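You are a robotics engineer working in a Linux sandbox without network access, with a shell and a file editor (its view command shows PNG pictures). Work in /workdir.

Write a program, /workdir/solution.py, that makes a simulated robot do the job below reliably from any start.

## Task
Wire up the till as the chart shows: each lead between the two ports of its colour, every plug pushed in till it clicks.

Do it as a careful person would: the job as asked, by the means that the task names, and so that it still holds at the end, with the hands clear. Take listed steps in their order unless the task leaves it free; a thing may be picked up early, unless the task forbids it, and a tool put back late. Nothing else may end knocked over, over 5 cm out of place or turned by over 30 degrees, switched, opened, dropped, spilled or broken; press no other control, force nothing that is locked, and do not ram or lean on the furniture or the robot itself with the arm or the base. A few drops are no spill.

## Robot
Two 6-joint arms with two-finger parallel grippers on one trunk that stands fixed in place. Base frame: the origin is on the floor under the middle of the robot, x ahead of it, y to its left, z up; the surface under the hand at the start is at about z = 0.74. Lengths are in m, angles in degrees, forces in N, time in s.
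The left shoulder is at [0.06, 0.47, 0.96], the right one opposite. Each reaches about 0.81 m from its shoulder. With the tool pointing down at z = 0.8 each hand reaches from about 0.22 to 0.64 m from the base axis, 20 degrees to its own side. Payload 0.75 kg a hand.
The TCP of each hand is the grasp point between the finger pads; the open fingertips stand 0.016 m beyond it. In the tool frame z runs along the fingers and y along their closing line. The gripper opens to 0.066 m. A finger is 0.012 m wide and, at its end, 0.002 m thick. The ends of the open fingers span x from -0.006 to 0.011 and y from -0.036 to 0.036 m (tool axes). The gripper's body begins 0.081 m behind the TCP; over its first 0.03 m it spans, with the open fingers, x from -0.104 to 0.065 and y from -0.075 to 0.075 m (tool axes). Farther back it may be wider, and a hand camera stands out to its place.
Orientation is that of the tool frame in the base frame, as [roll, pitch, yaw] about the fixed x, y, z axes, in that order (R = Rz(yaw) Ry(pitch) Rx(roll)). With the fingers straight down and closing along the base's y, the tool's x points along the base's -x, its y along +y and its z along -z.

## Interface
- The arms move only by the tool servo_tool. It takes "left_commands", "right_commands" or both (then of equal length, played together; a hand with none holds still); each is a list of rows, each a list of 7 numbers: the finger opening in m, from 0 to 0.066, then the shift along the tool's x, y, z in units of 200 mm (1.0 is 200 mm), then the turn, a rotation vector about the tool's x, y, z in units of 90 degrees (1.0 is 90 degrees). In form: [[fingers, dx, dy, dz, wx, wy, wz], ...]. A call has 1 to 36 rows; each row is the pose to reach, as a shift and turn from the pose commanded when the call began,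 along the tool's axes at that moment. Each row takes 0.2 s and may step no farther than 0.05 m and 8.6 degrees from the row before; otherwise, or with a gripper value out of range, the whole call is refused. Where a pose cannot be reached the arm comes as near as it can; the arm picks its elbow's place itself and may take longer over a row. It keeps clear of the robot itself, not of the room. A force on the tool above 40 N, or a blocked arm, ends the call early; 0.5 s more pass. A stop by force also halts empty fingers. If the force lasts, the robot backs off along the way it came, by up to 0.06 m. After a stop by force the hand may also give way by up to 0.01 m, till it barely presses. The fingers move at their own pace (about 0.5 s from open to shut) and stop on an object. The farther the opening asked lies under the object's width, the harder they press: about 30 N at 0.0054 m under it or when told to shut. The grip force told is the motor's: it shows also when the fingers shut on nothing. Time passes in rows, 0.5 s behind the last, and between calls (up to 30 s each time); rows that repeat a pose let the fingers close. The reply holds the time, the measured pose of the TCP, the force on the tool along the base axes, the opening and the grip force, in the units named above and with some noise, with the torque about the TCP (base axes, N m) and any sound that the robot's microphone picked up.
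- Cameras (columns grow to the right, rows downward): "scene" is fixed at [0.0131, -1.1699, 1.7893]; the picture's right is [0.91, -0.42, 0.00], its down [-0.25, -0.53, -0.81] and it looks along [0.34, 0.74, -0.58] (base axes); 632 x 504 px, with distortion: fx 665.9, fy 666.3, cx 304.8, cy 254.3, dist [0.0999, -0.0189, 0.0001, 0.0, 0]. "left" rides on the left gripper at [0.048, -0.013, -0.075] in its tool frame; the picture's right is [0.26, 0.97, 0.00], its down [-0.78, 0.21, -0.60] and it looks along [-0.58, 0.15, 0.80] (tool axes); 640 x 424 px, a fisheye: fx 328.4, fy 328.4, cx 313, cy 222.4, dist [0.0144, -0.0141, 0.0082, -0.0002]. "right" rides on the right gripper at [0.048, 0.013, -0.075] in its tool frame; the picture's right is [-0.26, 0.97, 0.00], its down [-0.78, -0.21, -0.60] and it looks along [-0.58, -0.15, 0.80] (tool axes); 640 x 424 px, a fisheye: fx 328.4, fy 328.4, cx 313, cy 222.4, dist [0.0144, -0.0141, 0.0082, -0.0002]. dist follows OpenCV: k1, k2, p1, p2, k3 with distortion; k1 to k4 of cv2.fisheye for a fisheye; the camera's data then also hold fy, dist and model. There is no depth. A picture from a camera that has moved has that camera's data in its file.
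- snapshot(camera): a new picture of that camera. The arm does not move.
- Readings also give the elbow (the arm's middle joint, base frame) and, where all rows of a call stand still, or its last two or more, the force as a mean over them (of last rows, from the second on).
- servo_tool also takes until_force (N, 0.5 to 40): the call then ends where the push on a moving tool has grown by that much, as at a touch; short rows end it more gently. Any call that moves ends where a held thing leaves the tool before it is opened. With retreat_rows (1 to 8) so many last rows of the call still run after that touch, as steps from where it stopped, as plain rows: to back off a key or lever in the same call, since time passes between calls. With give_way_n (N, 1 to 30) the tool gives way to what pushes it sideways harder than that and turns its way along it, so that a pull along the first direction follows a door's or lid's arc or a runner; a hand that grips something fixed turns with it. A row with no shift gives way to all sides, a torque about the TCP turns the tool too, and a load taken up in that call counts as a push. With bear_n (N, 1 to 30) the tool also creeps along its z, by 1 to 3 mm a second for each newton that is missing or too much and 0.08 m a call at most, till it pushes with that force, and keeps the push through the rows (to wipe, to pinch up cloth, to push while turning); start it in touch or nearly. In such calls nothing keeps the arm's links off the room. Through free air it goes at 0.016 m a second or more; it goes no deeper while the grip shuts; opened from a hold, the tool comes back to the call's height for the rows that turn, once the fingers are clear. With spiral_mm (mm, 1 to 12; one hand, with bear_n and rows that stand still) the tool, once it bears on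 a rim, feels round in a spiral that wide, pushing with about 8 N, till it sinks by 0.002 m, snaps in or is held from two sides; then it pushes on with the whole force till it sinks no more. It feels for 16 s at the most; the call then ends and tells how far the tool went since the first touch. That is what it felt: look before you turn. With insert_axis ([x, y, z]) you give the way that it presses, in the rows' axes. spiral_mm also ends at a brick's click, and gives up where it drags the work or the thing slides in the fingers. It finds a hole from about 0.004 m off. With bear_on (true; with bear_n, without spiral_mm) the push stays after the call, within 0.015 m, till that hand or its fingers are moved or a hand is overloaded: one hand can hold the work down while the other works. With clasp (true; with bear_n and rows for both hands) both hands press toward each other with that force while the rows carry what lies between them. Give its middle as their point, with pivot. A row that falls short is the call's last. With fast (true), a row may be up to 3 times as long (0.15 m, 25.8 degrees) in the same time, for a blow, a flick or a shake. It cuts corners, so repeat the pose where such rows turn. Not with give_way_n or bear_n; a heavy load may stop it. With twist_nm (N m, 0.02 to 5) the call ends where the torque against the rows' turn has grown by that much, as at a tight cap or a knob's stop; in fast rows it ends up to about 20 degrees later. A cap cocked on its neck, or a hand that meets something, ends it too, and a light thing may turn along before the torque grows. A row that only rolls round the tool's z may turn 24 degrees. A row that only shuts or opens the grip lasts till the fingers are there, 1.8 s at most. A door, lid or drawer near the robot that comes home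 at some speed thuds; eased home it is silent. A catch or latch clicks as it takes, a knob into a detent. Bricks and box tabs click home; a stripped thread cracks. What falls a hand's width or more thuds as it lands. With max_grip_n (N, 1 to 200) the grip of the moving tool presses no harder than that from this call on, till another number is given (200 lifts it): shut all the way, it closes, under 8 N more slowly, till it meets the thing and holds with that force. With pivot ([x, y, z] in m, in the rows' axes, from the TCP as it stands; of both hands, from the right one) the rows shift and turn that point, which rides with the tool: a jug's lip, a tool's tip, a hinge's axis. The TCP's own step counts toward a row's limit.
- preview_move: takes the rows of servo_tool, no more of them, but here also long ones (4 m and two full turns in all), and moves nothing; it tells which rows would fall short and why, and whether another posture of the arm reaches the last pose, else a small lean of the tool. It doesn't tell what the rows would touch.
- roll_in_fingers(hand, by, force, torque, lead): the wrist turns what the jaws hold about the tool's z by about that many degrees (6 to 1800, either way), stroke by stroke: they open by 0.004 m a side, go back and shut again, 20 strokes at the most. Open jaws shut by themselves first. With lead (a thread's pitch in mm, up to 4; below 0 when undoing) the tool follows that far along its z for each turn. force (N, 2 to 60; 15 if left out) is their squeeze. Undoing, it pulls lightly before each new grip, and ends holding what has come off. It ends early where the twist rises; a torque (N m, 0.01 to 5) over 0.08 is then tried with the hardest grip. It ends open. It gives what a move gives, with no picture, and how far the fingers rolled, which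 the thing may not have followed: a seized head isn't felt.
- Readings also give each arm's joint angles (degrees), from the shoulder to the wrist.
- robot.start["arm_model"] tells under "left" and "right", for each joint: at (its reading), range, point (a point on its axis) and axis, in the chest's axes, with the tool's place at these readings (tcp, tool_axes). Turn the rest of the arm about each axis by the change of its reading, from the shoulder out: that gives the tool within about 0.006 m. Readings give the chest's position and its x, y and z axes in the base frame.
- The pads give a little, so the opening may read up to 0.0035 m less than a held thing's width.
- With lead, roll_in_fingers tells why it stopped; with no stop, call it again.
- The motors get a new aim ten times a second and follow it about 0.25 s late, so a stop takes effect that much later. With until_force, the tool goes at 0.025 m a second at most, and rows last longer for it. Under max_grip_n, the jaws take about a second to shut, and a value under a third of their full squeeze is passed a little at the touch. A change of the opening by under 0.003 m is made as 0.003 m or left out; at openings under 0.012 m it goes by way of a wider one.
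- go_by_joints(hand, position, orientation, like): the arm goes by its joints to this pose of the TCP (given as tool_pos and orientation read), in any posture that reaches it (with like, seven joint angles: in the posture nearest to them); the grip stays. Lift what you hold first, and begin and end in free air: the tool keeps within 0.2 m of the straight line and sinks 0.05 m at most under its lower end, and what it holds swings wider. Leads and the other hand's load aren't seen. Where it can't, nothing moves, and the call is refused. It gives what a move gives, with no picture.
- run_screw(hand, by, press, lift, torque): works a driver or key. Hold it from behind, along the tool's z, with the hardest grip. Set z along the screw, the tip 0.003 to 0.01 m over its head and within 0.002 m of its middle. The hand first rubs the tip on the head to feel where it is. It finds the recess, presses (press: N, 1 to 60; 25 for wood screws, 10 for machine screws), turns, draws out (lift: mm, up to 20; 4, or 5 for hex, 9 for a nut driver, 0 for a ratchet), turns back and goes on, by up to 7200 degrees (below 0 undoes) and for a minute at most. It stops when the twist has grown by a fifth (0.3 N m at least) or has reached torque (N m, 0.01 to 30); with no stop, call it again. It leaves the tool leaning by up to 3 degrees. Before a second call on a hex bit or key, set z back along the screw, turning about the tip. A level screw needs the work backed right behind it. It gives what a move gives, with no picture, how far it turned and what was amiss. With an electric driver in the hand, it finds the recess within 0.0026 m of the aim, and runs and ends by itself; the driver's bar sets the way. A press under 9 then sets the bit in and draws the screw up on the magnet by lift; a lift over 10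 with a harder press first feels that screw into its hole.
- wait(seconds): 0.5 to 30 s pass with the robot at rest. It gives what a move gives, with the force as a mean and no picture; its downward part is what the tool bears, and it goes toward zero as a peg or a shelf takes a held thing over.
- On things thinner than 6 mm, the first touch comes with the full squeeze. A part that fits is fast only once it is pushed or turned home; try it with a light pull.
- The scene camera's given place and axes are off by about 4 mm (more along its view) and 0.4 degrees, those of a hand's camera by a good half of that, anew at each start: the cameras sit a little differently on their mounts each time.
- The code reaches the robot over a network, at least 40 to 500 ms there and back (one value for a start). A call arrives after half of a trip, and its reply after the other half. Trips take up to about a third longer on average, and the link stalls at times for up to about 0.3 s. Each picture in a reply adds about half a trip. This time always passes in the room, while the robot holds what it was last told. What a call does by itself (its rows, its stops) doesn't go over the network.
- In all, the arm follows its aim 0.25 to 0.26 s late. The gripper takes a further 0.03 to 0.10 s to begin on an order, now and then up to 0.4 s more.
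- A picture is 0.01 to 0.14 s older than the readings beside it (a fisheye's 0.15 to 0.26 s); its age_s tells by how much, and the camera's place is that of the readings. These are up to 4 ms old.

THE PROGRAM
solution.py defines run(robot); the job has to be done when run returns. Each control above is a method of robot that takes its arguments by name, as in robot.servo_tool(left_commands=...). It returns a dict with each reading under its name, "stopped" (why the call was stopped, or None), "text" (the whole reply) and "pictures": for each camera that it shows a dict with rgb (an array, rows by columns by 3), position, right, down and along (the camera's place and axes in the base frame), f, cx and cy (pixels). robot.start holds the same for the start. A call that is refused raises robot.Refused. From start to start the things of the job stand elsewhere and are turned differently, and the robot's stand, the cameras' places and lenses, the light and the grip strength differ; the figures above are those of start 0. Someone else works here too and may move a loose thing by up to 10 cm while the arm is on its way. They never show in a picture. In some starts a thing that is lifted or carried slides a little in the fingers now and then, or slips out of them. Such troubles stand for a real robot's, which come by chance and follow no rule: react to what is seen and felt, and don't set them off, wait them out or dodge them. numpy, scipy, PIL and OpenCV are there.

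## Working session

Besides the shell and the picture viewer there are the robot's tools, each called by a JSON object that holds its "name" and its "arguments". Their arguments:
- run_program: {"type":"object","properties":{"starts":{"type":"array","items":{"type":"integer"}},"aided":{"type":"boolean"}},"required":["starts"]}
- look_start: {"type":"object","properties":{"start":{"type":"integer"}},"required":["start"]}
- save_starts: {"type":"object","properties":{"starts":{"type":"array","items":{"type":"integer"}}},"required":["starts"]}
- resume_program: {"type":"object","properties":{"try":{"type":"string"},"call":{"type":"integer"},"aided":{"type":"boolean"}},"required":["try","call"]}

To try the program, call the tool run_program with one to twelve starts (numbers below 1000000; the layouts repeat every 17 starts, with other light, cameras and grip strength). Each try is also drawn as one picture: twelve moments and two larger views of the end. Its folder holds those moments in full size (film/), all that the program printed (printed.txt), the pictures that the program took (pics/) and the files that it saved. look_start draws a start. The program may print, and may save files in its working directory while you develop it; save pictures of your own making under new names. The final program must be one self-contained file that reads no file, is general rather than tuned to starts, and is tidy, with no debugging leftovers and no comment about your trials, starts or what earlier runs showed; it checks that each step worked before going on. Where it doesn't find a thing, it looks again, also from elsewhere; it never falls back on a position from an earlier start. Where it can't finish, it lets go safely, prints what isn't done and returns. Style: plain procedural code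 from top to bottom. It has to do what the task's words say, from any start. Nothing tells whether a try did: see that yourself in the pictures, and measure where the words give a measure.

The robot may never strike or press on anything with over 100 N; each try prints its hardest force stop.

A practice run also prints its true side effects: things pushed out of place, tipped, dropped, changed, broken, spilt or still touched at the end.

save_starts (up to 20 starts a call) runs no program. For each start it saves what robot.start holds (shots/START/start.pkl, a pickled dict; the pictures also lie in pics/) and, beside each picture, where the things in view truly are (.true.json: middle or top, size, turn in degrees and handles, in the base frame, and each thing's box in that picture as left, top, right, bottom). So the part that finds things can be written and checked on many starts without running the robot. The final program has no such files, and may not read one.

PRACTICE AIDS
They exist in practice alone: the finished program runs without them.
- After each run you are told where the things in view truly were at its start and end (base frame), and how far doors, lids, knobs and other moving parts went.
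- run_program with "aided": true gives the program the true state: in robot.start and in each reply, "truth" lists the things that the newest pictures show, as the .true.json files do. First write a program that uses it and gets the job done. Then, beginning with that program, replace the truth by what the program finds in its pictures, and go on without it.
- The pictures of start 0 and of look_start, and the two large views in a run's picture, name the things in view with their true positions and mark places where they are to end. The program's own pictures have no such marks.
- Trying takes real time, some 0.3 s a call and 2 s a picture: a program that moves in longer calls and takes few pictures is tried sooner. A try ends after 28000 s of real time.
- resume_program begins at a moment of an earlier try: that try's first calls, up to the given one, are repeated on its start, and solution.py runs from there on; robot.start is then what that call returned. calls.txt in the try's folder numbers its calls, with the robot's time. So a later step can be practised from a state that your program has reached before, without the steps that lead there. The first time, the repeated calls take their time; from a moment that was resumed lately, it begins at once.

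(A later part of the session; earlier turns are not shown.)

```bash
cd /workdir; tail -3 /tmp/mon.txt; sed -n '5p;15p' /tmp/mon.txt; cat > dev/s.sh <<'E'
#!/bin/bash
# short story of a run
cd /workdir; d=$(ls -d runs/${1}* | tail -1); echo $d; grep -E "t=[0-9.]+ (pick|tug|search|find_again|plug_in)|Trying|!! stopped=stopped|reach|MOVED|PRESS|pop|Not done|Giving|lay_down ->|snags" $d/printed.txt | sed -E 's/ +/ /g; s/t=[0-9.]+ //; s/Trying again: /  X /; s/\[ /[/g' | awk -v a=${2:-0} -v b=${3:-9999} '{ if (match($0,/\[[0-9]+\]/)) n=substr($0,RSTART+1,RLENGTH-2)+0; if (n>=a && n<=b) print }' | cut -c1-${4:-150}
E
chmod +x dev/s.sh; dev/s.sh 045_start2 0 520 | grep -v "plug_in"
```

```text
05:10:18 Mem:            3984         361        3505          13         354        3623 2 0.03 0.06 0.19 2/128 9580
05:11:18 Mem:            3984         359        3537          13         324        3625 2 0.01 0.05 0.17 2/128 9589
05:12:18 Mem:            3984         347        3622          13         251        3637 2 0.00 0.04 0.16 1/127 9598
04:17:17 Mem:            3984        1828        1846          13         539        2156 42 7.31 4.39 1.87 5/176 8856
04:27:18 Mem:            3984        1675        2208          13         332        2309 38 0.10 0.85 1.16 2/172 8961
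runs/045_start2
[26] find_snags -> {}
[26] pick yellow [374.8 -28.2 748.8] [-1.9 -0.8 -66.8] left t25 l10 a-4 s14 -> cash drawer 0.7
[60] PRESS cash drawer yellow left 8.0(3.0) 10.1(5.0) 10.8(5.0) 11.5(5.0) 12.8(5.0) 15.2(5.0) [15.2 1. -0.9] [4. 1. -1.] 12 => True
[66] pick blue [203.1 -171. 746.6] [-0.1 -0.3 131.2] right t35 l10 a-9 s8 -> printer 1.9
[100] PRESS printer blue right 1.9(3.0) 3.5(5.0) 6.5(5.0) 8.8(5.0) 12.0(5.0) 14.8(5.0) 16.7(5.0) [16.7 -4.9 -8.8] [4. -1. 4.] 25 => True
[106] search yellow
[109] pick green [388. -167.6 744.8] [-1.2 -2.8 53.8] right t15 l-10 a-4 s14 -> scale 0.9
[139] PRESS scale green right 2.0(3.0) 3.8(5.0) 6.5(5.0) 8.4(5.0) [8.4 -0.3 -0.3] [5. -1. 2.] 13 => True
[145] pick red [216.4 107.8 746.2] [-0.4 -0.5 -125.5] left t25 l-10 a-4 s14 -> printer 0.7
  X the red plug is not where it was.
[148] pick red [185.2 119.3 750.5] [-1. 1.2 -85. ] left t10 l-44 a-4 s8 -> None 6.7
 [157] !! stopped=stopped in row 3 (left hand): the held thing left the tool; the commanded pose is now the measured one heard=None ['stopped in row 3
  X the left arm was held up.
[160] search yellow
[164] pick green [337.1 -126.2 746.4] [3. 3.6 49. ] right t15 l0 a3 s14 -> till 0.7
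  X the green plug is not where it was.
[167] pick green [315.1 -159.8 746.7] [-1.8 6. 33. ] right t10 l0 a-4 s14 -> till 0.3
[197] PRESS till green right 4.1(3.0) 5.6(5.0) 7.7(5.0) 9.3(5.0) [9.3 -0.3 -0.4] [-0. -5. -1.] 9 => True
[203] pick red [183.4 119.1 748.8] [-0.9 1. -84.5] left t15 l38 REV a-4 s8 -> None 7.5
 [212] !! stopped=stopped in row 3 (left hand): the held thing left the tool; the commanded pose is now the measured one heard=None ['stopped in row 3
  X the left arm was held up.
[215] pick red [183. 115.7 748.8] [-0.2 -0.3 -83.9] left t0 l-38 a3 s8 -> None 7.8
 [222] !! stopped=stopped in row 2 (left hand): the held thing left the tool; the commanded pose is now the measured one heard=None ['stopped in row 2
  X the left arm was held up.
[225] pick red [181.8 118. 749.1] [-0.4 1.4 -86.1] left t15 l-44 a3 s8 -> None 8.2
  X the fingers did not shut on the red lead alone.
[236] search yellow
[240] pick yellow [318.5 17.1 746.6] [2.4 1.8 -61.4] left t20 l10 a9 s14 -> None 5.2
  X the fingers did not shut on the yellow lead alone.
[256] search blue
[258] pick yellow [322.7 16.7 748.1] [-2.2 -0.4 -59.1] left t20 l10 a-4 s14 -> printer 1.3
[276] lay_down -> ['yellow [351.1 85.4 747.9] [-0.9 0.9 -38.6]', 'red [176.9 117.6 748.9] [-0.6 1. -89.6]', 'blue SIDE [335.6 -65.7 749.7] [76.8 -0.2 
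[276] pick yellow [351.1 85.4 747.9] [-0.9 0.9 -38.6] left t20 l0 a-4 s14 -> printer 0.1
[310] PRESS printer yellow left 7.4(3.0) 9.8(5.0) 12.2(5.0) 14.8(5.0) [14.8 1.2 -0.5] [0. 6. -4.] 10 => True
[316] pick blue SIDE [335.6 -65.7 749.7] [76.8 -0.2 -16. ] right t0 l0 a9 s14 -> None 4.4
[335] lay_down -> ['red [176.9 117.6 748.9] [-0.6 1. -89.6]', 'blue SIDE [342.8 -91.9 747.3] [90.9 -1.9 -36.4]']
[335] pick blue SIDE [342.8 -91.9 747.3] [90.9 -1.9 -36.4] right t0 l0 a-4 s14 -> None 3.5
[352] lay_down -> ['red [176.9 117.6 748.9] [-0.6 1. -89.6]', 'blue SIDE [311.9 -33.6 748.1] [86.6 -0.4 -8. ]']
[352] pick blue SIDE [311.9 -33.6 748.1] [86.6 -0.4 -8. ] left t0 l0 a-4 s14 -> None 3.5
[371] lay_down -> ['red [245.9 105.7 749.4] [-0.3 1. -84.1]', 'red [176.9 117.6 748.9] [-0.6 1. -89.6]', 'blue SIDE [284.8 -93.6 748.4] [89.9 -0.1 -44
[371] pick red [245.9 105.7 749.4] [-0.3 1. -84.1] left t10 l-10 a-4 s14 -> printer 1.2
[401] PRESS printer red left 6.0(3.0) 9.6(5.0) 11.8(5.0) [11.8 0.4 -0.6] [-1. 7. -4.] 10 => True
[407] pick blue SIDE [284.8 -93.6 748.4] [89.9 -0.1 -44.6] right t0 l0 a-4 s14 -> None 3.5
  X the blue plug is not where it was.
[410] pick blue SIDE [277.6 -63. 748.7] [90. -1.5 -52.2] right t0 l0 a-4 s14 -> None 3.5
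[428] lay_down -> ['red [182.1 109.3 749.8] [-0.3 2.5 -93.9]', 'blue SIDE [269.5 -131.2 748.4] [90.1 -0.3 -55. ]']
[428] pick blue SIDE [269.5 -131.2 748.4] [90.1 -0.3 -55. ] right t0 l0 a-4 s14 -> None 3.5
[445] lay_down -> ['red [182.1 109.3 749.8] [-0.3 2.5 -93.9]', 'blue SIDE [309.5 6.3 748.1] [87.6 0.7 3. ]']
[445] pick blue SIDE [309.5 6.3 748.1] [87.6 0.7 3. ] right t0 l0 a-4 s14 -> None 3.5
[464] lay_down -> ['red [182.1 109.3 749.8] [-0.3 2.5 -93.9]', 'blue SIDE [332.6 -114.1 748.3] [93. -0.2 -31.5]']
[464] pick blue SIDE [332.6 -114.1 748.3] [93. -0.2 -31.5] right t0 l0 a-4 s14 -> None 4.0
[481] lay_down -> ['red [182.1 109.3 749.8] [-0.3 2.5 -93.9]']
[481] tug red
  X the red cord is not where it was.
[484] pick red [179.9 64.3 747.2] [0.1 0.6 -87.8] left t15 l-44 a-4 s8 -> None 6.8
  X the fingers did not shut on the red lead alone.
[496] pick red [177.2 66.1 749.1] [0.6 1.9 -91.5] left t10 l-44 a-9 s8 -> None 8.2
 [503] !! stopped=stopped in row 1 (left hand): the force on the tool passed its limit at 40 N (the readings are from after the stop); the commanded p
  X the left arm was held up.
[506] pick red [176.1 65.2 748.2] [-0.4 1.4 -90.7] left t-10 l44 REV a-4 s8 -> None 8.4
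  X the left hand cannot take the red plug well.
[509] tug red
```

```bash
cd /workdir; wc -l src/*.py; cat src/a_head.py; ls runs | tail -20
```

```text
  229 src/a_head.py
  355 src/b_vision.py
  123 src/c_motion.py
  220 src/d_world.py
  166 src/e_plan.py
  364 src/f_act.py
   82 src/g_main.py
 1539 total
"""Wire up the till: each of the four leads goes between the two ports of its colour."""
import itertools

import cv2
import numpy as np
from scipy import ndimage
from scipy.optimize import least_squares
from scipy.spatial.transform import Rotation

HANDS = ("left", "right")
COLOURS = ("yellow", "red", "blue", "green")
TABLE_Z = 0.74
PORT_Z = 0.7853
RAD = np.pi / 180

# A plug's frame lies in the middle of its body: x toward the tip, y across its wide side.
BODY = {"yellow": (0.015, 0.0085, 0.0065), "red": (0.015, 0.0065, 0.0065),
        "blue": (0.015, 0.0085, 0.0065), "green": (0.015, 0.0105, 0.0065)}
TIP = {"yellow": 0.013, "red": 0.010, "blue": 0.009, "green": 0.009}
ROUNDING = 0.0023
BOOT = (0.010, 0.0046, 0.003)  # length, radius at the body, radius at the cord
BY_BOOT = -0.022  # where along a plug the fingers take it by its boot
CORD_END = np.array([-0.035, 0, 0])  # where the cord begins to bend behind a plug

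# A port's frame lies in the middle of its coloured plate: x into the device, z up.
PLATE = (0.01485, 0.01085, 0.0036)  # half width, half height, corner radius
HOLE = {"yellow": (0.0073, 0.0054, 0.0002), "red": (0.0038, 0.0039, 0.0037),
        "blue": (0.0073, 0.0037, 0.0002), "green": (0.0084, 0.0038, 0.0002)}

# The devices from left to right, as on the chart. Ports: how far left of the middle of the face they lie.
# Boxes: from and to behind the face, half width, top. Push: how many newtons the device takes without sliding.
DEVICES = {"cash drawer": {"ports": {"yellow": -0.085}, "push": 16, "boxes": [(0, 0.285, 0.125, 0.83)]},
           "printer": {"ports": {"yellow": 0.05, "red": 0.0, "blue": -0.05}, "push": 8.5,
                       "boxes": [(0, 0.18, 0.08, 0.825), (0.032, 0.15, 0.066, 0.865)]},
           "till": {"ports": {"blue": 0.07, "red": 0.0, "green": -0.07}, "push": 16,
                    "boxes": [(0, 0.2, 0.12, 0.822), (0.115, 0.2, 0.12, 1.0)]},
           "scale": {"ports": {"green": 0.055}, "push": 12, "boxes": [(0, 0.2, 0.105, 0.836)]}}
DECK = (0.174, 0.838)  # front edge and top of the deck that carries the arms

WOOD = np.array([130.0, 104.0, 72.0])
HUE = {"yellow": (41, 66, 0.55), "red": (-18, 13, 0.42),  # from, to, least saturation
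       "blue": (205, 240, 0.42), "green": (110, 165, 0.36)}
TINT = {"yellow": (0, 1, -1.2), "red": (1, -1.15, 0), "blue": (-0.5, -0.5, 1), "green": (-1, 1, 0)}

# By how much each joint reads beyond its aim after turning up, and after turning down.
LAG = np.array([[-0.14, -0.55, -0.42, -0.04, -0.05, -0.1], [0.14, 1.55, 0.4, 0.04, 0.22, 0.1]]) * RAD
STIFFNESS = np.array([170, 200, 370, 75, 160, 20])  # N m per radian
JOINT_RANGE = np.array([[-170, -100, 28, -110, 10, -168], [170, 67, 170, 110, 122, 168]])

PAD = np.array([0.003, 0.0, 0.012])  # the spot between the fingertips that holds a plug, in the tool's frame
FINGER_EDGE = np.array([[-0.031, 0.0076, -0.06], [0, 0, 0.016]])  # the far edge of a shut finger, as the camera sees it
MARGIN = 5  # pixels beside a finger's edge that are not trusted
# Points on the outside of the gripper's rail, far block, camera and wrist, in the tool's frame.
GRIPPER = np.array([*itertools.product((-0.024, 0, 0.022), np.linspace(-0.075, 0.075, 11), (-0.08, -0.1)),
                    *itertools.product((-0.104, -0.08, -0.055), (-0.023, 0, 0.023), (-0.098, -0.138)),
                    *itertools.product((0.04, 0.065), (-0.025, 0, 0.025), (-0.068, -0.09)),
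                    *itertools.product((-0.03, 0.03), (-0.03, 0.03), (-0.13, -0.17, -0.21))])
# The same for a finger, its y counted from its pad, beginning with the four corners of its tip.
FINGER = np.array([(x, y, 0.016 - t) for t in (0, 0.008, 0.016, 0.024, 0.033, 0.042, 0.052, 0.063, 0.075)
                   for y in (0, min(0.002 + 0.42 * t, 0.028))
                   for x in np.linspace(-min(0.002 + 0.42 * t, 0.029), min(0.008 + 0.35 * t, 0.029), 5 if y and t else 2)])
WIGGLE = np.array([0.4, 1, -0.4, -1]) * 5.5 * RAD  # one stroke of rolling the hand to and fro
DETOURS = ((0, 0), (0, 0.025), (0.4, 0.025), (0, 0.06), (0.6, 0.06), (1, 0.11), (1, 0.17))  # share inward, metres up
SIDE = {"left": 1, "right": -1}
ORDER = ("yellow", "green", "red", "blue")

# Where the left hand looks from (x, y, z, heading, tilt); the right hand's posts are their mirror images.
POSTS = [(0.28, 0.03, 0.96, 0, -10), (0.31, 0.02, 0.88, -10, 20), (0.33, -0.02, 0.93, 60, 0),
         (0.33, 0.28, 0.93, -60, 0), (0.31, 0.28, 0.88, 10, 20), (0.28, 0.25, 0.96, 0, -10),
         (0.3, 0.15, 0.9, 0, 25), (0.3, 0.36, 0.92, 20, 10), (0.26, 0.15, 0.93, 30, -20), (0.33, 0.14, 0.9, -30, 0)]
# Where the tip is aimed across a port, try after try.
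AIM_OFFSETS = [(0, 0), (0, 0), (0, 0.0012), (0, -0.0012), (0.0012, 0), (-0.0012, 0), (0, 0.0022), (0, -0.0022)]

ARM = {}
FACES = {}  # each device's face, as a frame like that of a port
PORTS = [{"device": name, "colour": colour, "offset": offset, "wired": False, "lost": False, "tries": 0}
         for name, device in DEVICES.items() for colour, offset in device["ports"].items()]
LOOSE = {colour: [] for colour in COLOURS}  # the plugs on the table, the latest seen first
CELL = 0.002
GRID = np.stack(np.meshgrid(np.arange(0.1, 0.7, CELL), np.arange(-0.6, 0.6, CELL), TABLE_Z + 0.002, indexing="ij"), -1)[:, :, 0]
CORDS = np.zeros(GRID.shape[:2], int)  # for each cell of the table: 0, or the number of the colour lying there
SNAGS = {colour: [] for colour in COLOURS}  # where a cord runs in under a device, and how much of it is free
MISSES = []  # grips that have failed, with the pose of the plug
RESTS = []  # where plugs have been laid down
HEARD = []


# ---------------------------------------------------------------- geometry

def rot_x(a):
    c, s = np.cos(a), np.sin(a)
    return np.array([[1, 0, 0], [0, c, -s], [0, s, c]])


def rot_y(a):
    c, s = np.cos(a), np.sin(a)
    return np.array([[c, 0, s], [0, 1, 0], [-s, 0, c]])


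def rot_z(a):
    c, s = np.cos(a), np.sin(a)
    return np.array([[c, -s, 0], [s, c, 0], [0, 0, 1]])


def frame(place=(0, 0, 0), turn=np.eye(3)):
    pose = np.eye(4)
    pose[:3, :3], pose[:3, 3] = turn, place
    return pose


def twist_frame(twist):
    return frame(twist[:3], cv2.Rodrigues(np.array(twist[3:], float))[0])


def frame_twist(pose):
    return np.r_[pose[:3, 3], Rotation.from_matrix(pose[:3, :3]).as_rotvec()]


def inverse(pose):
    return frame(-pose[:3, 3] @ pose[:3, :3], pose[:3, :3].T)


def shifted(pose, shift):
    """The pose moved along the base axes."""
    return frame(pose[:3, 3] + shift, pose[:3, :3])


def apply(pose, points):
    return points @ pose[:3, :3].T + pose[:3, 3]


def heading(pose):
    return np.arctan2(pose[1, 0], pose[0, 0])


def gap(a, b):
    return np.linalg.norm(a[:3, 3] - b[:3, 3])


def unit(v):
    return v / (np.linalg.norm(v, axis=-1, keepdims=True) + 1e-12)


# ---------------------------------------------------------------- the arms' kinematics

def read_pose(reply, hand):
    turn = Rotation.from_euler("xyz", reply[hand + "_orientation"], degrees=True)
    return frame(reply[hand + "_tool_pos"], turn.as_matrix())


def camera_pose(picture):
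    u, _, v = np.linalg.svd(np.array([picture["right"], picture["down"], picture["along"]]).T)
    return frame(picture["position"], u @ v)


def set_up_arm(start, hand):
    model = start["arm_model"][hand]
    shoulder, elbow, wrist = np.array(model["point"])[[1, 3, 5]]
    upper = elbow - shoulder
    arm = ARM[hand] = {
        "sign": np.sign(model["axis"][0][2]),
        "shoulder": shoulder + start["chest position"],
        "upper": np.linalg.norm(upper),
        "fore": np.linalg.norm(wrist - elbow),
        "tool": np.linalg.norm(model["tcp"] - wrist),
        "crank": np.arctan2(np.hypot(*upper[:2]), upper[2]) - model["at"][1] * RAD,
        "errors": np.zeros(17),
        "gain": wood_gain(start["pictures"][hand]["rgb"]),
        "opening": 0.066,
        "width": 0.066,
        "load": None,
        "aim": read_pose(start, hand),
        "way": np.ones(6)}
    arm["mount"] = inverse(arm["aim"]) @ camera_pose(start["pictures"][hand])
    arm["joints"] = joints_for(hand, arm["aim"])


def pose_for(hand, q):
    arm = ARM[hand]
    s, turn = arm["sign"], rot_z(arm["sign"] * q[0])
    place = arm["shoulder"] + (turn @ rot_y(q[1] + arm["crank"]))[:, 2] * arm["upper"]
    turn = turn @ rot_y(q[1] + q[2])
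    place = place + turn[:, 2] * arm["fore"]
    turn = turn @ rot_z(s * q[3]) @ rot_y(q[4]) @ rot_z(s * q[5])
    return frame(place + turn[:, 2] * arm["tool"], turn)


def joints_for(hand, pose):
    """Joint angles with the elbow up; beyond its reach the arm is stretched toward the pose."""
    arm = ARM[hand]
    s, a, b = arm["sign"], arm["upper"], arm["fore"]
    wrist = pose[:3, 3] - pose[:3, 2] * arm["tool"] - arm["shoulder"]
    waist = np.arctan2(wrist[1], wrist[0])
    bend = np.arccos(np.clip((wrist @ wrist - a * a - b * b) / (2 * a * b), -1, 1))
    lean = np.arctan2(np.hypot(*wrist[:2]), wrist[2]) - np.arctan2(b * np.sin(bend), a + b * np.cos(bend))
    m = (rot_z(waist) @ rot_y(lean + bend)).T @ pose[:3, :3]
    return np.array([s * waist, lean - arm["crank"], bend + arm["crank"], s * np.arctan2(m[1, 2], m[0, 2]),
                     np.arccos(np.clip(m[2, 2], -1, 1)), s * np.arctan2(m[2, 1], -m[2, 0])])


def base_error(hand, errors):
    shoulder = frame(ARM[hand]["shoulder"])
    return shoulder @ twist_frame(np.r_[errors[12:], 0]) @ inverse(shoulder)


def true_tool(hand, q=None, errors=None):
    """Where the tool really is at these readings. The errors: 6 joint offsets, 6 of the camera's mount, 5 of the base."""
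    q = ARM[hand]["joints"] if q is None else q
    errors = ARM[hand]["errors"] if errors is None else errors
    return base_error(hand, errors) @ pose_for(hand, q + errors[:6])


def true_camera(hand, q, errors=None):
    errors = ARM[hand]["errors"] if errors is None else errors
    return true_tool(hand, q, errors) @ ARM[hand]["mount"] @ twist_frame(errors[6:12])


def jacobian(hand, point):
    """How a point in the tool's frame moves with each joint."""
    q = ARM[hand]["joints"]
    return np.array([apply(true_tool(hand, q + d), point) - apply(true_tool(hand), point) for d in np.eye(6) * 1e-5]).T / 1e-5


def readings_for(hand, pose):
    """What the joints read when the tool really is at this pose."""
    errors = ARM[hand]["errors"]
    return joints_for(hand, inverse(base_error(hand, errors)) @ pose) - errors[:6]


040_start3
041_start3
042_start3
043_start3
044_start10
044_start14
044_start2
044_start3
044_start4
044_start5
045_start10
045_start11
045_start12
045_start13
045_start14
045_start15
045_start16
045_start2
045_start7
045_start9
```

```bash
cd /workdir; cat src/b_vision.py
```

```text
# ---------------------------------------------------------------- pictures

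def wood_gain(rgb):
    """Gains for red, green and blue that give the table top its usual colour."""
    hue, sat, value = cv2.split(cv2.cvtColor(np.float32(rgb) / 255, cv2.COLOR_RGB2HSV))
    wood = np.float32(rgb[(hue > 22) & (hue < 44) & (sat > 0.18) & (sat < 0.62) & (value > 0.25) & (value < 0.95)])
    return WOOD / WOOD[1] / np.median(wood / wood[:, 1:2], axis=0) if len(wood) > 2000 else np.ones(3)


def fisheye(lens, angle):
    k, a2 = lens["dist"], angle * angle
    return 1 + a2 * (k[0] + a2 * (k[1] + a2 * (k[2] + a2 * k[3])))


def to_rays(lens, pixels):
    flat = (pixels - [lens["cx"], lens["cy"]]) / [lens["f"], lens["fy"]]
    angle = radius = np.linalg.norm(flat, axis=-1, keepdims=True)
    for _ in range(4):
        angle = radius / fisheye(lens, angle)
    return np.concatenate([unit(flat) * np.sin(angle), np.cos(angle)], axis=-1)


def to_pixels(lens, points):
    angle = np.arccos(np.clip(unit(points)[..., 2:], -1, 1))
    return unit(points[..., :2]) * angle * fisheye(lens, angle) * [lens["f"], lens["fy"]] + [lens["cx"], lens["cy"]]


def sample(image, pixels, outside=0.0):
    return ndimage.map_coordinates(np.float32(image), [pixels[..., 1], pixels[..., 0]], order=1, cval=outside)


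def outline(image, mask, colour):
    """Points on the rim of a colour's patches, to a fraction of a pixel, with their outward directions."""
    rows, cols = np.nonzero(mask & ~ndimage.binary_erosion(mask, border_value=1))
    down, right = np.gradient(cv2.GaussianBlur(np.float32(mask), (0, 0), 1.2))
    out = -np.c_[right[rows, cols], down[rows, cols]]
    keep = np.linalg.norm(out, axis=1) > 0.08
    points, out = np.c_[cols, rows][keep].astype(float), unit(out[keep])
    tint = cv2.GaussianBlur(image @ np.float32(TINT[colour]), (0, 0), 0.6)
    steps = np.linspace(-3, 3, 13)
    for _ in range(2):
        across = sample(tint, points[:, None] + steps[:, None] * out[:, None])
        low = across[:, -3:].mean(axis=1)
        rise = np.maximum(across[:, :3].mean(axis=1) - low, 1e-3)
        share = np.clip((across - low[:, None]) / rise[:, None], -0.1, 1.1)
        move = 0.5 * (share.sum(axis=1) - share[:, 0] / 2 - share[:, -1] / 2) - 3
        points = points + np.clip(move, -2, 2)[:, None] * out
    keep = (rise > 10) & (abs(move) < 0.7) & (points > 4).all(axis=1) & (points < np.array(mask.shape[::-1]) - 5).all(axis=1)
    return points[keep], out[keep]


def make_view(hand, picture):
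    arm = ARM[hand]
    lens = {key: picture[key] for key in ("f", "fy", "cx", "cy", "dist")}
    image = np.float32(picture["rgb"] * arm["gain"])
    hue, sat, value = cv2.split(cv2.cvtColor(cv2.GaussianBlur(image, (0, 0), 0.7) / 255, cv2.COLOR_RGB2HSV))
    view = {"hand": hand, "lens": lens, "mask": {}, "edges": {}, "sat": sat, "value": value,
            "wood": (hue > 20) & (hue < 46) & (sat > 0.28) & (value > 0.12),
            "joints": joints_for(hand, camera_pose(picture) @ inverse(arm["mount"]))}
    for colour, (first, last, least) in HUE.items():
        strength = sat * value * (((hue - first) % 360 < last - first) & (sat > least))
        mask = strength > np.maximum(0.07, 0.4 * cv2.dilate(strength, np.ones((11, 11))))
        points, out = outline(image, mask, colour)
        rays = to_rays(lens, points)
        view["mask"][colour] = mask
        view["edges"][colour] = rays, unit(to_rays(lens, points + out) - rays)
    coloured = np.any(list(view["mask"].values()), axis=0)
    view["covered"] = {colour: ndimage.binary_dilation(coloured & ~mask, iterations=2) & ~mask for colour, mask in view["mask"].items()}
    view["camera"] = true_camera(hand, view["joints"])
    return view


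# ---------------------------------------------------------------- fitting plugs and ports to outlines

def box_distance(points, half, rounding):
    over = abs(points) - np.array(half) + rounding
    return np.linalg.norm(np.maximum(over, 0), axis=-1) + np.minimum(over.max(axis=-1), 0) - rounding


def plug_distance(colour, points):
    behind = -points[..., 0] - BODY[colour][0]
    cone = np.hypot(points[..., 1], points[..., 2]) - BOOT[1] + (BOOT[1] - BOOT[2]) * behind / BOOT[0]
    boot = np.maximum(cone, np.maximum(behind - BOOT[0], -behind - 0.002))
    return np.minimum(box_distance(points, BODY[colour], ROUNDING), boot)


def slope(distance, points):
    return unit(np.stack([distance(points + d) - distance(points - d) for d in np.eye(points.shape[1]) * 2e-4], axis=1))


def plug_rim(colour, eye, rays):
    """For each ray: by how much it misses the plug, where it comes nearest, and the outward direction there."""
    depth, span = -rays @ eye, 0.03
    for count in (21, 7, 7):
        trials = depth[:, None] + np.linspace(-span, span, count)
        miss = plug_distance(colour, eye + trials[..., None] * rays[:, None])
        depth, span = trials[np.arange(len(rays)), miss.argmin(axis=1)], 2 * span / (count - 1)
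    points = eye + depth[:, None] * rays
    out = slope(lambda p: plug_distance(colour, p), points)
    out = unit(out - rays * np.sum(out * rays, axis=1, keepdims=True))
    on_plug = points[:, 0] > 0.002 - BODY[colour][0] - BOOT[0]
    return np.where(on_plug, miss.min(axis=1) + 0.0008 * depth, 1.0), points, out


def plate_distance(colour, points):
    return np.maximum(box_distance(points, PLATE[:2], PLATE[2]), -box_distance(points, HOLE[colour][:2], HOLE[colour][2]))


def plate_rim(colour, eye, rays):
    depth = -eye[0] / np.maximum(rays[:, 0], 1e-3)
    points = eye + depth[:, None] * rays
    flat = np.c_[np.zeros(len(rays)), slope(lambda p: plate_distance(colour, p), points[:, 1:])]
    out = unit(np.cross(np.cross([1, 0, 0], flat), rays))
    lean = np.sum(out * flat, axis=1)
    return plate_distance(colour, points[:, 1:]) * abs(lean) - 0.0009 * depth, points, out * np.sign(lean)[:, None]


def fit(view, colour, rim, guess, spread, gates=(6, 4, 3, 2, 1.5, 1.5), start=None):
    """Moves a pose till its shape lies on the colour's outline. The spread tells how far (m) and by how
    many degrees it may be off the guess, along its own axes. Gives the pose and the length of rim matched (m)."""
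    rays, outs = view["edges"][colour]
    pose = guess if start is None else start
    toward = apply(inverse(view["camera"]), pose[:3, 3])
    near = (np.linalg.norm(np.cross(rays, toward), axis=1) < 0.036) & (rays @ toward > 0)
    rays, outs = rays[near], outs[near]
    pixel = np.linalg.norm(toward) / view["lens"]["f"]
    firmness = 1 / (np.array(spread) * [1, 1, 1, RAD, RAD, RAD]) ** 2
    if len(rays) < 12:
        return pose, 0.0
    for gate in gates:
        camera = inverse(pose) @ view["camera"]
        miss, points, out = rim(colour, camera[:3, 3], rays @ camera[:3, :3].T)
        agrees = np.sum(out * (outs @ camera[:3, :3].T), axis=1) > 0.7
        weight = agrees * np.clip(1 - (miss / pixel / gate) ** 2, 0, 1) ** 2
        rows = np.c_[out, np.cross(points, out)]
        weighted = rows.T * weight / (0.8 * pixel) ** 2
        off = frame_twist(inverse(guess) @ pose)
        pose = pose @ twist_frame(np.linalg.solve(weighted @ rows + np.diag(firmness), weighted @ miss - firmness * off))
    return pose, np.sum(weight > 0.2) * pixel


def plug_points(colour):
    """Points whose hulls make up a plug's body and its boot."""
    corners = np.array(np.meshgrid([-1, 1], [-1, 1], [-1, 1])).reshape(3, -1).T
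    body = (corners[:, None] * (np.array(BODY[colour]) - 0.002 * (1 - np.eye(3)))).reshape(-1, 3)
    ring = np.array([[0, np.cos(a), np.sin(a)] for a in np.arange(8) * np.pi / 4])
    back = np.array([-BODY[colour][0], 0, 0])
    return body, np.vstack([back + ring * BOOT[1], back - [BOOT[0], 0, 0] + ring * BOOT[2]])


def lying_plug(colour, x, y, yaw, on_side):
    return frame([x, y, TABLE_Z + BODY[colour][1 if on_side else 2]], rot_z(yaw) @ rot_x(on_side * np.pi / 2))


def draw_hull(shape, pixels):
    canvas = np.zeros(shape, np.uint8)
    cv2.fillConvexPoly(canvas, cv2.convexHull(np.int32(np.round(pixels * 8))), 1, shift=3)
    return canvas


def match_plug(view, colour, spot, free):
    """The likeliest poses of a plug lying near a spot on the table, by matching its silhouette to the free mask."""
    eye, step = view["camera"][:3, 3], 0.001
    along = unit(spot - eye)
    right = unit(np.cross(along, view["camera"][:3, 1]))
    axes = np.array([right, np.cross(along, right)])
    grid = (np.stack(np.meshgrid(np.arange(101), np.arange(101)), axis=-1) - 50) * step
    patch = sample(np.maximum(free, 0.4 * view["covered"][colour]), to_pixels(view["lens"], apply(inverse(view["camera"]), spot + grid @ axes)))
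    found = []
    for on_side in (False, True)[:1 + (colour != "red")]:
        for yaw in np.arange(0, 360, 12) * RAD:
            pose = lying_plug(colour, *spot[:2], yaw, on_side)
            ways = [apply(pose, part) - eye for part in plug_points(colour)]
            body, boot = [draw_hull((71, 71), (w * ((spot - eye) @ along / (w @ along))[:, None]) @ axes.T / step + 35) for w in ways]
            whole = body | boot
            pattern = np.float32(whole) + 1.5 * (whole - body) - 0.8 * (cv2.dilate(whole, np.ones((7, 7))) - whole)
            _, score, _, best = cv2.minMaxLoc(cv2.matchTemplate(patch, np.float32(pattern), cv2.TM_CCORR))
            way = spot + (np.array(best) - 15) * step @ axes - eye
            place = eye + way * (spot[2] - eye[2]) / way[2]
            found.append((score / pattern.clip(0).sum(), on_side, lying_plug(colour, *place[:2], yaw, on_side)))
    return sorted(found, key=lambda f: -f[0])


def plug_look(view, colour, pose):
    """How well a plug at this pose explains the picture: the share of its body and of its boot in its colour,
    and its silhouette. What another lead covers is left out of the count, up to a part."""
    mask, covered = view["mask"][colour], view["covered"][colour]
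    local = inverse(view["camera"]) @ pose
    body, boot = [draw_hull(mask.shape, to_pixels(view["lens"], apply(local, part))) > 0 for part in plug_points(colour)]
    shares = [mask[part].sum() / max((part & ~covered).sum(), 0.6 * part.sum(), 1) for part in (body, boot & ~body)]
    return shares[0], shares[1] if (boot & ~body).any() else 1.0, body | boot


def find_plugs(view, colour, rough=False):
    """The plugs of a colour that lie on the table, each as a dict with its pose. Rough: the camera's pose is still in doubt."""
    bridged = cv2.morphologyEx(np.uint8(view["mask"][colour]), cv2.MORPH_CLOSE, cv2.getStructuringElement(cv2.MORPH_ELLIPSE, (21, 21)))
    free = view["mask"][colour] | (bridged > 0) & view["covered"][colour]
    eye, turn = view["camera"][:3, 3], view["camera"][:3, :3]
    thickness = cv2.distanceTransform(np.uint8(free), cv2.DIST_L2, 5)
    rows, cols = np.nonzero((thickness > 2.5) & (thickness >= cv2.dilate(thickness, np.ones((7, 7)))))
    rays = to_rays(view["lens"], np.c_[cols, rows].astype(float)) @ turn.T
    depth = (TABLE_Z + 0.0065 - eye[2]) / np.minimum(rays[:, 2], -1e-3)
    spots, radius = eye + rays * depth[:, None], thickness[rows, cols] * depth / view["lens"]["f"]
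    likely = (radius > 0.0042) & (radius < 0.017) & (depth < 0.5) & (rays[:, 2] < -0.3) & (spots[:, 0] < 0.72)
    spread = (0.02, 0.02, 0.02, 4, 4, 20) if rough else (0.01, 0.01, 0.002, 4, 3, 20)
    plugs, tried = [], []
    for i in sorted(np.nonzero(likely)[0], key=lambda i: -radius[i]):
        if not free[rows[i], cols[i]] or any(np.linalg.norm(spots[i] - t) < 0.012 for t in tried):
            continue
        tried.append(spots[i])
        matches, fits = match_plug(view, colour, spots[i], free), []
        for score, on_side, guess in matches:
            if score < max(0.5, matches[0][0] - 0.12) or len(fits) == 4:
                break
            if any(on_side == f["on_side"] and guess[:3, 0] @ f["pose"][:3, 0] > 0.8 for f in fits):
                continue
            order = [0, 2, 1, 3, 5, 4] if on_side else range(6)
            pose, rim = fit(view, colour, plug_rim, guess, np.array(spread)[order])
            body, boot, shape = plug_look(view, colour, pose)
            shown = 1 - min(0.35, (view["covered"][colour] & shape).sum() / max(shape.sum(), 1))
            off = abs(pose[2, 3] - guess[2, 3]) / spread[2]
            fits.append({"colour": colour, "pose": pose, "on_side": on_side, "rim": rim, "filled": body, "shown": shown, "shape": shape,
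                         "merit": rim / 0.11 + body + 0.5 * boot - 0.02 * off ** 2 - 0.04 * on_side})
        best = max(fits, key=lambda f: f["merit"], default=None)
        if best and min(best["rim"] / 0.045, best["filled"] / 0.7, free[best["shape"]].mean() / 0.6) > best["shown"]:
            shape = best.pop("shape")
            free &= ~shape
            around = ndimage.binary_dilation(shape, iterations=6) & ~ndimage.binary_dilation(shape, iterations=2)
            if (view["wood"] | view["covered"][colour])[around].mean() > 0.35:
                plugs.append(best)
    return plugs


def find_ports(view, colour, rough=False):
    """The poses of the empty ports of a colour that are wholly in sight."""
    eye, turn = view["camera"][:3, 3], view["camera"][:3, :3]
    labels, _ = ndimage.label(view["mask"][colour])
    ports = []
    for label, box in enumerate(ndimage.find_objects(labels), 1):
        patch = labels[box] == label
        if not 80 < patch.sum() < 12000:
            continue
        pixels = np.argwhere(patch)[:, ::-1] + [box[1].start, box[0].start]
        hull = cv2.convexHull(np.int32(pixels))
        area = cv2.contourArea(hull) + cv2.arcLength(hull, True) / 2
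        ray = turn @ to_rays(view["lens"], pixels.mean(axis=0))
        if not 0.5 < patch.sum() / area < 0.99 or ray[0] < 0.2:
            continue
        fits = []
        for yaw in (0, -25 * RAD, 25 * RAD):
            facing = max(ray @ rot_z(yaw)[:, 0], 0.1)
            place = eye + ray * view["lens"]["f"] * np.sqrt(4 * PLATE[0] * PLATE[1] * facing / area)
            if abs(place[2] - PORT_Z) > 0.06 or not 0.3 < place[0] < 0.75:
                continue
            if not rough:
                place = eye + ray * (PORT_Z - eye[2]) / ray[2] if ray[2] < -0.25 else place
            spread = (0.03, 0.03, 0.03, 4, 4, 15) if rough else (0.02, 0.02, 0.002, 0.3, 0.3, 15)
            pose, rim = fit(view, colour, plate_rim, frame(place, rot_z(yaw)), spread, (8, 5, 3, 2, 1.5, 1.5))
            whole = (cv2.arcLength(hull, True) + 2 * np.sqrt(np.pi * max(area - patch.sum(), 0))) * gap(pose, view["camera"]) / view["lens"]["f"]
            fits.append((rim / whole, pose))
        share, pose = max(fits, key=lambda f: f[0], default=(0, None))
        if share > 0.55 and abs(pose[2, 3] - PORT_Z) < (0.04 if rough else 0.008) and plate_look(view, colour, pose):
            ports.append(pose)
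    return ports


def plate_look(view, colour, pose):
    """Whether the picture shows this colour all over the plate, but neither in its hole nor around it."""
    grid = np.array(np.meshgrid(np.linspace(-0.018, 0.018, 25), np.linspace(-0.014, 0.014, 21))).reshape(2, -1).T
    seen = sample(view["mask"][colour], to_pixels(view["lens"], apply(inverse(view["camera"]) @ pose, np.c_[np.zeros(len(grid)), grid])))
    distance, hole = plate_distance(colour, grid), box_distance(grid, HOLE[colour][:2], HOLE[colour][2]) < -0.0015
    return seen[distance < -0.0015].mean() > 0.88 and seen[hole].mean() < 0.5 and seen[(distance > 0.0015) & ~hole].mean() < 0.25


# ---------------------------------------------------------------- calibration

def group_sightings(views, rough):
    """Gathers what the views show into landmarks: (height, [(view, place in its camera's frame), ...])."""
    marks = []
    for view in views:
        view["camera"] = true_camera(view["hand"], view["joints"])
        for colour in COLOURS:
            sights = [("port", PORT_Z, pose) for pose in find_ports(view, colour, rough)]
            sights += [("plug", TABLE_Z + BODY[colour][1 if p["on_side"] else 2], p["pose"])
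                       for p in find_plugs(view, colour, rough) if p["filled"] > 0.88 and p["rim"] > 0.07]
            for kind, height, pose in sights:
                sight = (view, apply(inverse(view["camera"]), pose[:3, 3]))
                marks.append({"kind": (kind, colour), "height": height, "sights": [sight]})
    return marks


def mark_place(mark):
    return np.median([apply(true_camera(view["hand"], view["joints"]), local) for view, local in mark["sights"]], axis=0)


def merge_marks(marks, reach):
    """Joins sightings of one kind from different views, the nearest first."""
    marks = [dict(mark, place=mark_place(mark)) for mark in marks]
    while True:
        pairs = [(np.linalg.norm(a["place"] - b["place"]) / reach[a["kind"][0]], i, j)
                 for i, a in enumerate(marks) for j, b in enumerate(marks[:i])
                 if a["kind"] == b["kind"] and not any(u is v for u, _ in a["sights"] for v, _ in b["sights"])]
        if not pairs or min(pairs)[0] > 1:
            return marks
        _, i, j = min(pairs)
        other = marks.pop(i)
        marks[j]["sights"] = marks[j]["sights"] + other["sights"]
        marks[j]["place"] = mark_place(marks[j])


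def adjust(views, marks):
    """Finds the arms' errors that make all sightings of each landmark agree."""
    spread = np.r_[np.array([1, 0.7, 0.7, 3, 2, 3]) * RAD, [0.0012] * 3, [0.2 * RAD] * 3, [0.003] * 3, [0.4 * RAD] * 2]
    sights = [(k, next(i for i, v in enumerate(views) if v is view), local)
              for k, mark in enumerate(marks) for view, local in mark["sights"]]
    which, where, local = (np.array(column) for column in zip(*sights))
    heights = np.array([mark["height"] for mark in marks])
    sure = np.array([0.0005 if mark["kind"][0] == "port" else 0.001 for mark in marks])
    ranges = np.linalg.norm(local, axis=1, keepdims=True)
    ways = local / ranges

    def misfit(x):
        errors = dict(zip(HANDS, x.reshape(2, -1) * spread))
        cameras = np.array([true_camera(v["hand"], v["joints"], errors[v["hand"]]) for v in views])[where]
        places = np.einsum("nij,nj->ni", cameras[:, :3, :3], local) + cameras[:, :3, 3]
        along = np.einsum("nij,nj->ni", cameras[:, :3, :3], ways)
        outer = along[:, :, None] * along[:, None, :]
        root = (np.eye(3) - outer) / (0.0003 + 0.0015 * ranges[..., None]) + outer / (0.15 * ranges[..., None] ** 2)
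        info, pull = np.zeros((len(marks), 3, 3)), np.zeros((len(marks), 3))
        info[:, 2, 2], pull[:, 2] = 1 / sure ** 2, heights / sure ** 2
        np.add.at(info, which, root @ root)
        np.add.at(pull, which, np.einsum("nij,nj->ni", root @ root, places))
        best = np.linalg.solve(info, pull[..., None])[..., 0]
        return np.r_[np.einsum("nij,nj->ni", root, places - best[which]).ravel(), (best[:, 2] - heights) / sure, x]

    x = np.concatenate([ARM[hand]["errors"] / spread for hand in HANDS])
    for loss in ("soft_l1", "cauchy"):
        x = least_squares(misfit, x, loss=loss, f_scale=2.0, max_nfev=25).x
    for hand, errors in zip(HANDS, x.reshape(2, -1) * spread):
        ARM[hand]["errors"] = errors


def calibrate(views):
    """Works out the arms' errors from the plugs and ports in the views. Gives the landmarks."""
    sightings = group_sightings(views, True)
    adjust(views, sightings)
    adjust(views, merge_marks(sightings, {"port": 0.05, "plug": 0.015}))
    adjust(views, merge_marks(sightings, {"port": 0.03, "plug": 0.012}))
    marks = merge_marks(group_sightings(views, False), {"port": 0.02, "plug": 0.008})
    adjust(views, marks)
    for view in views:
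        view["camera"] = true_camera(view["hand"], view["joints"])
    return marks
```

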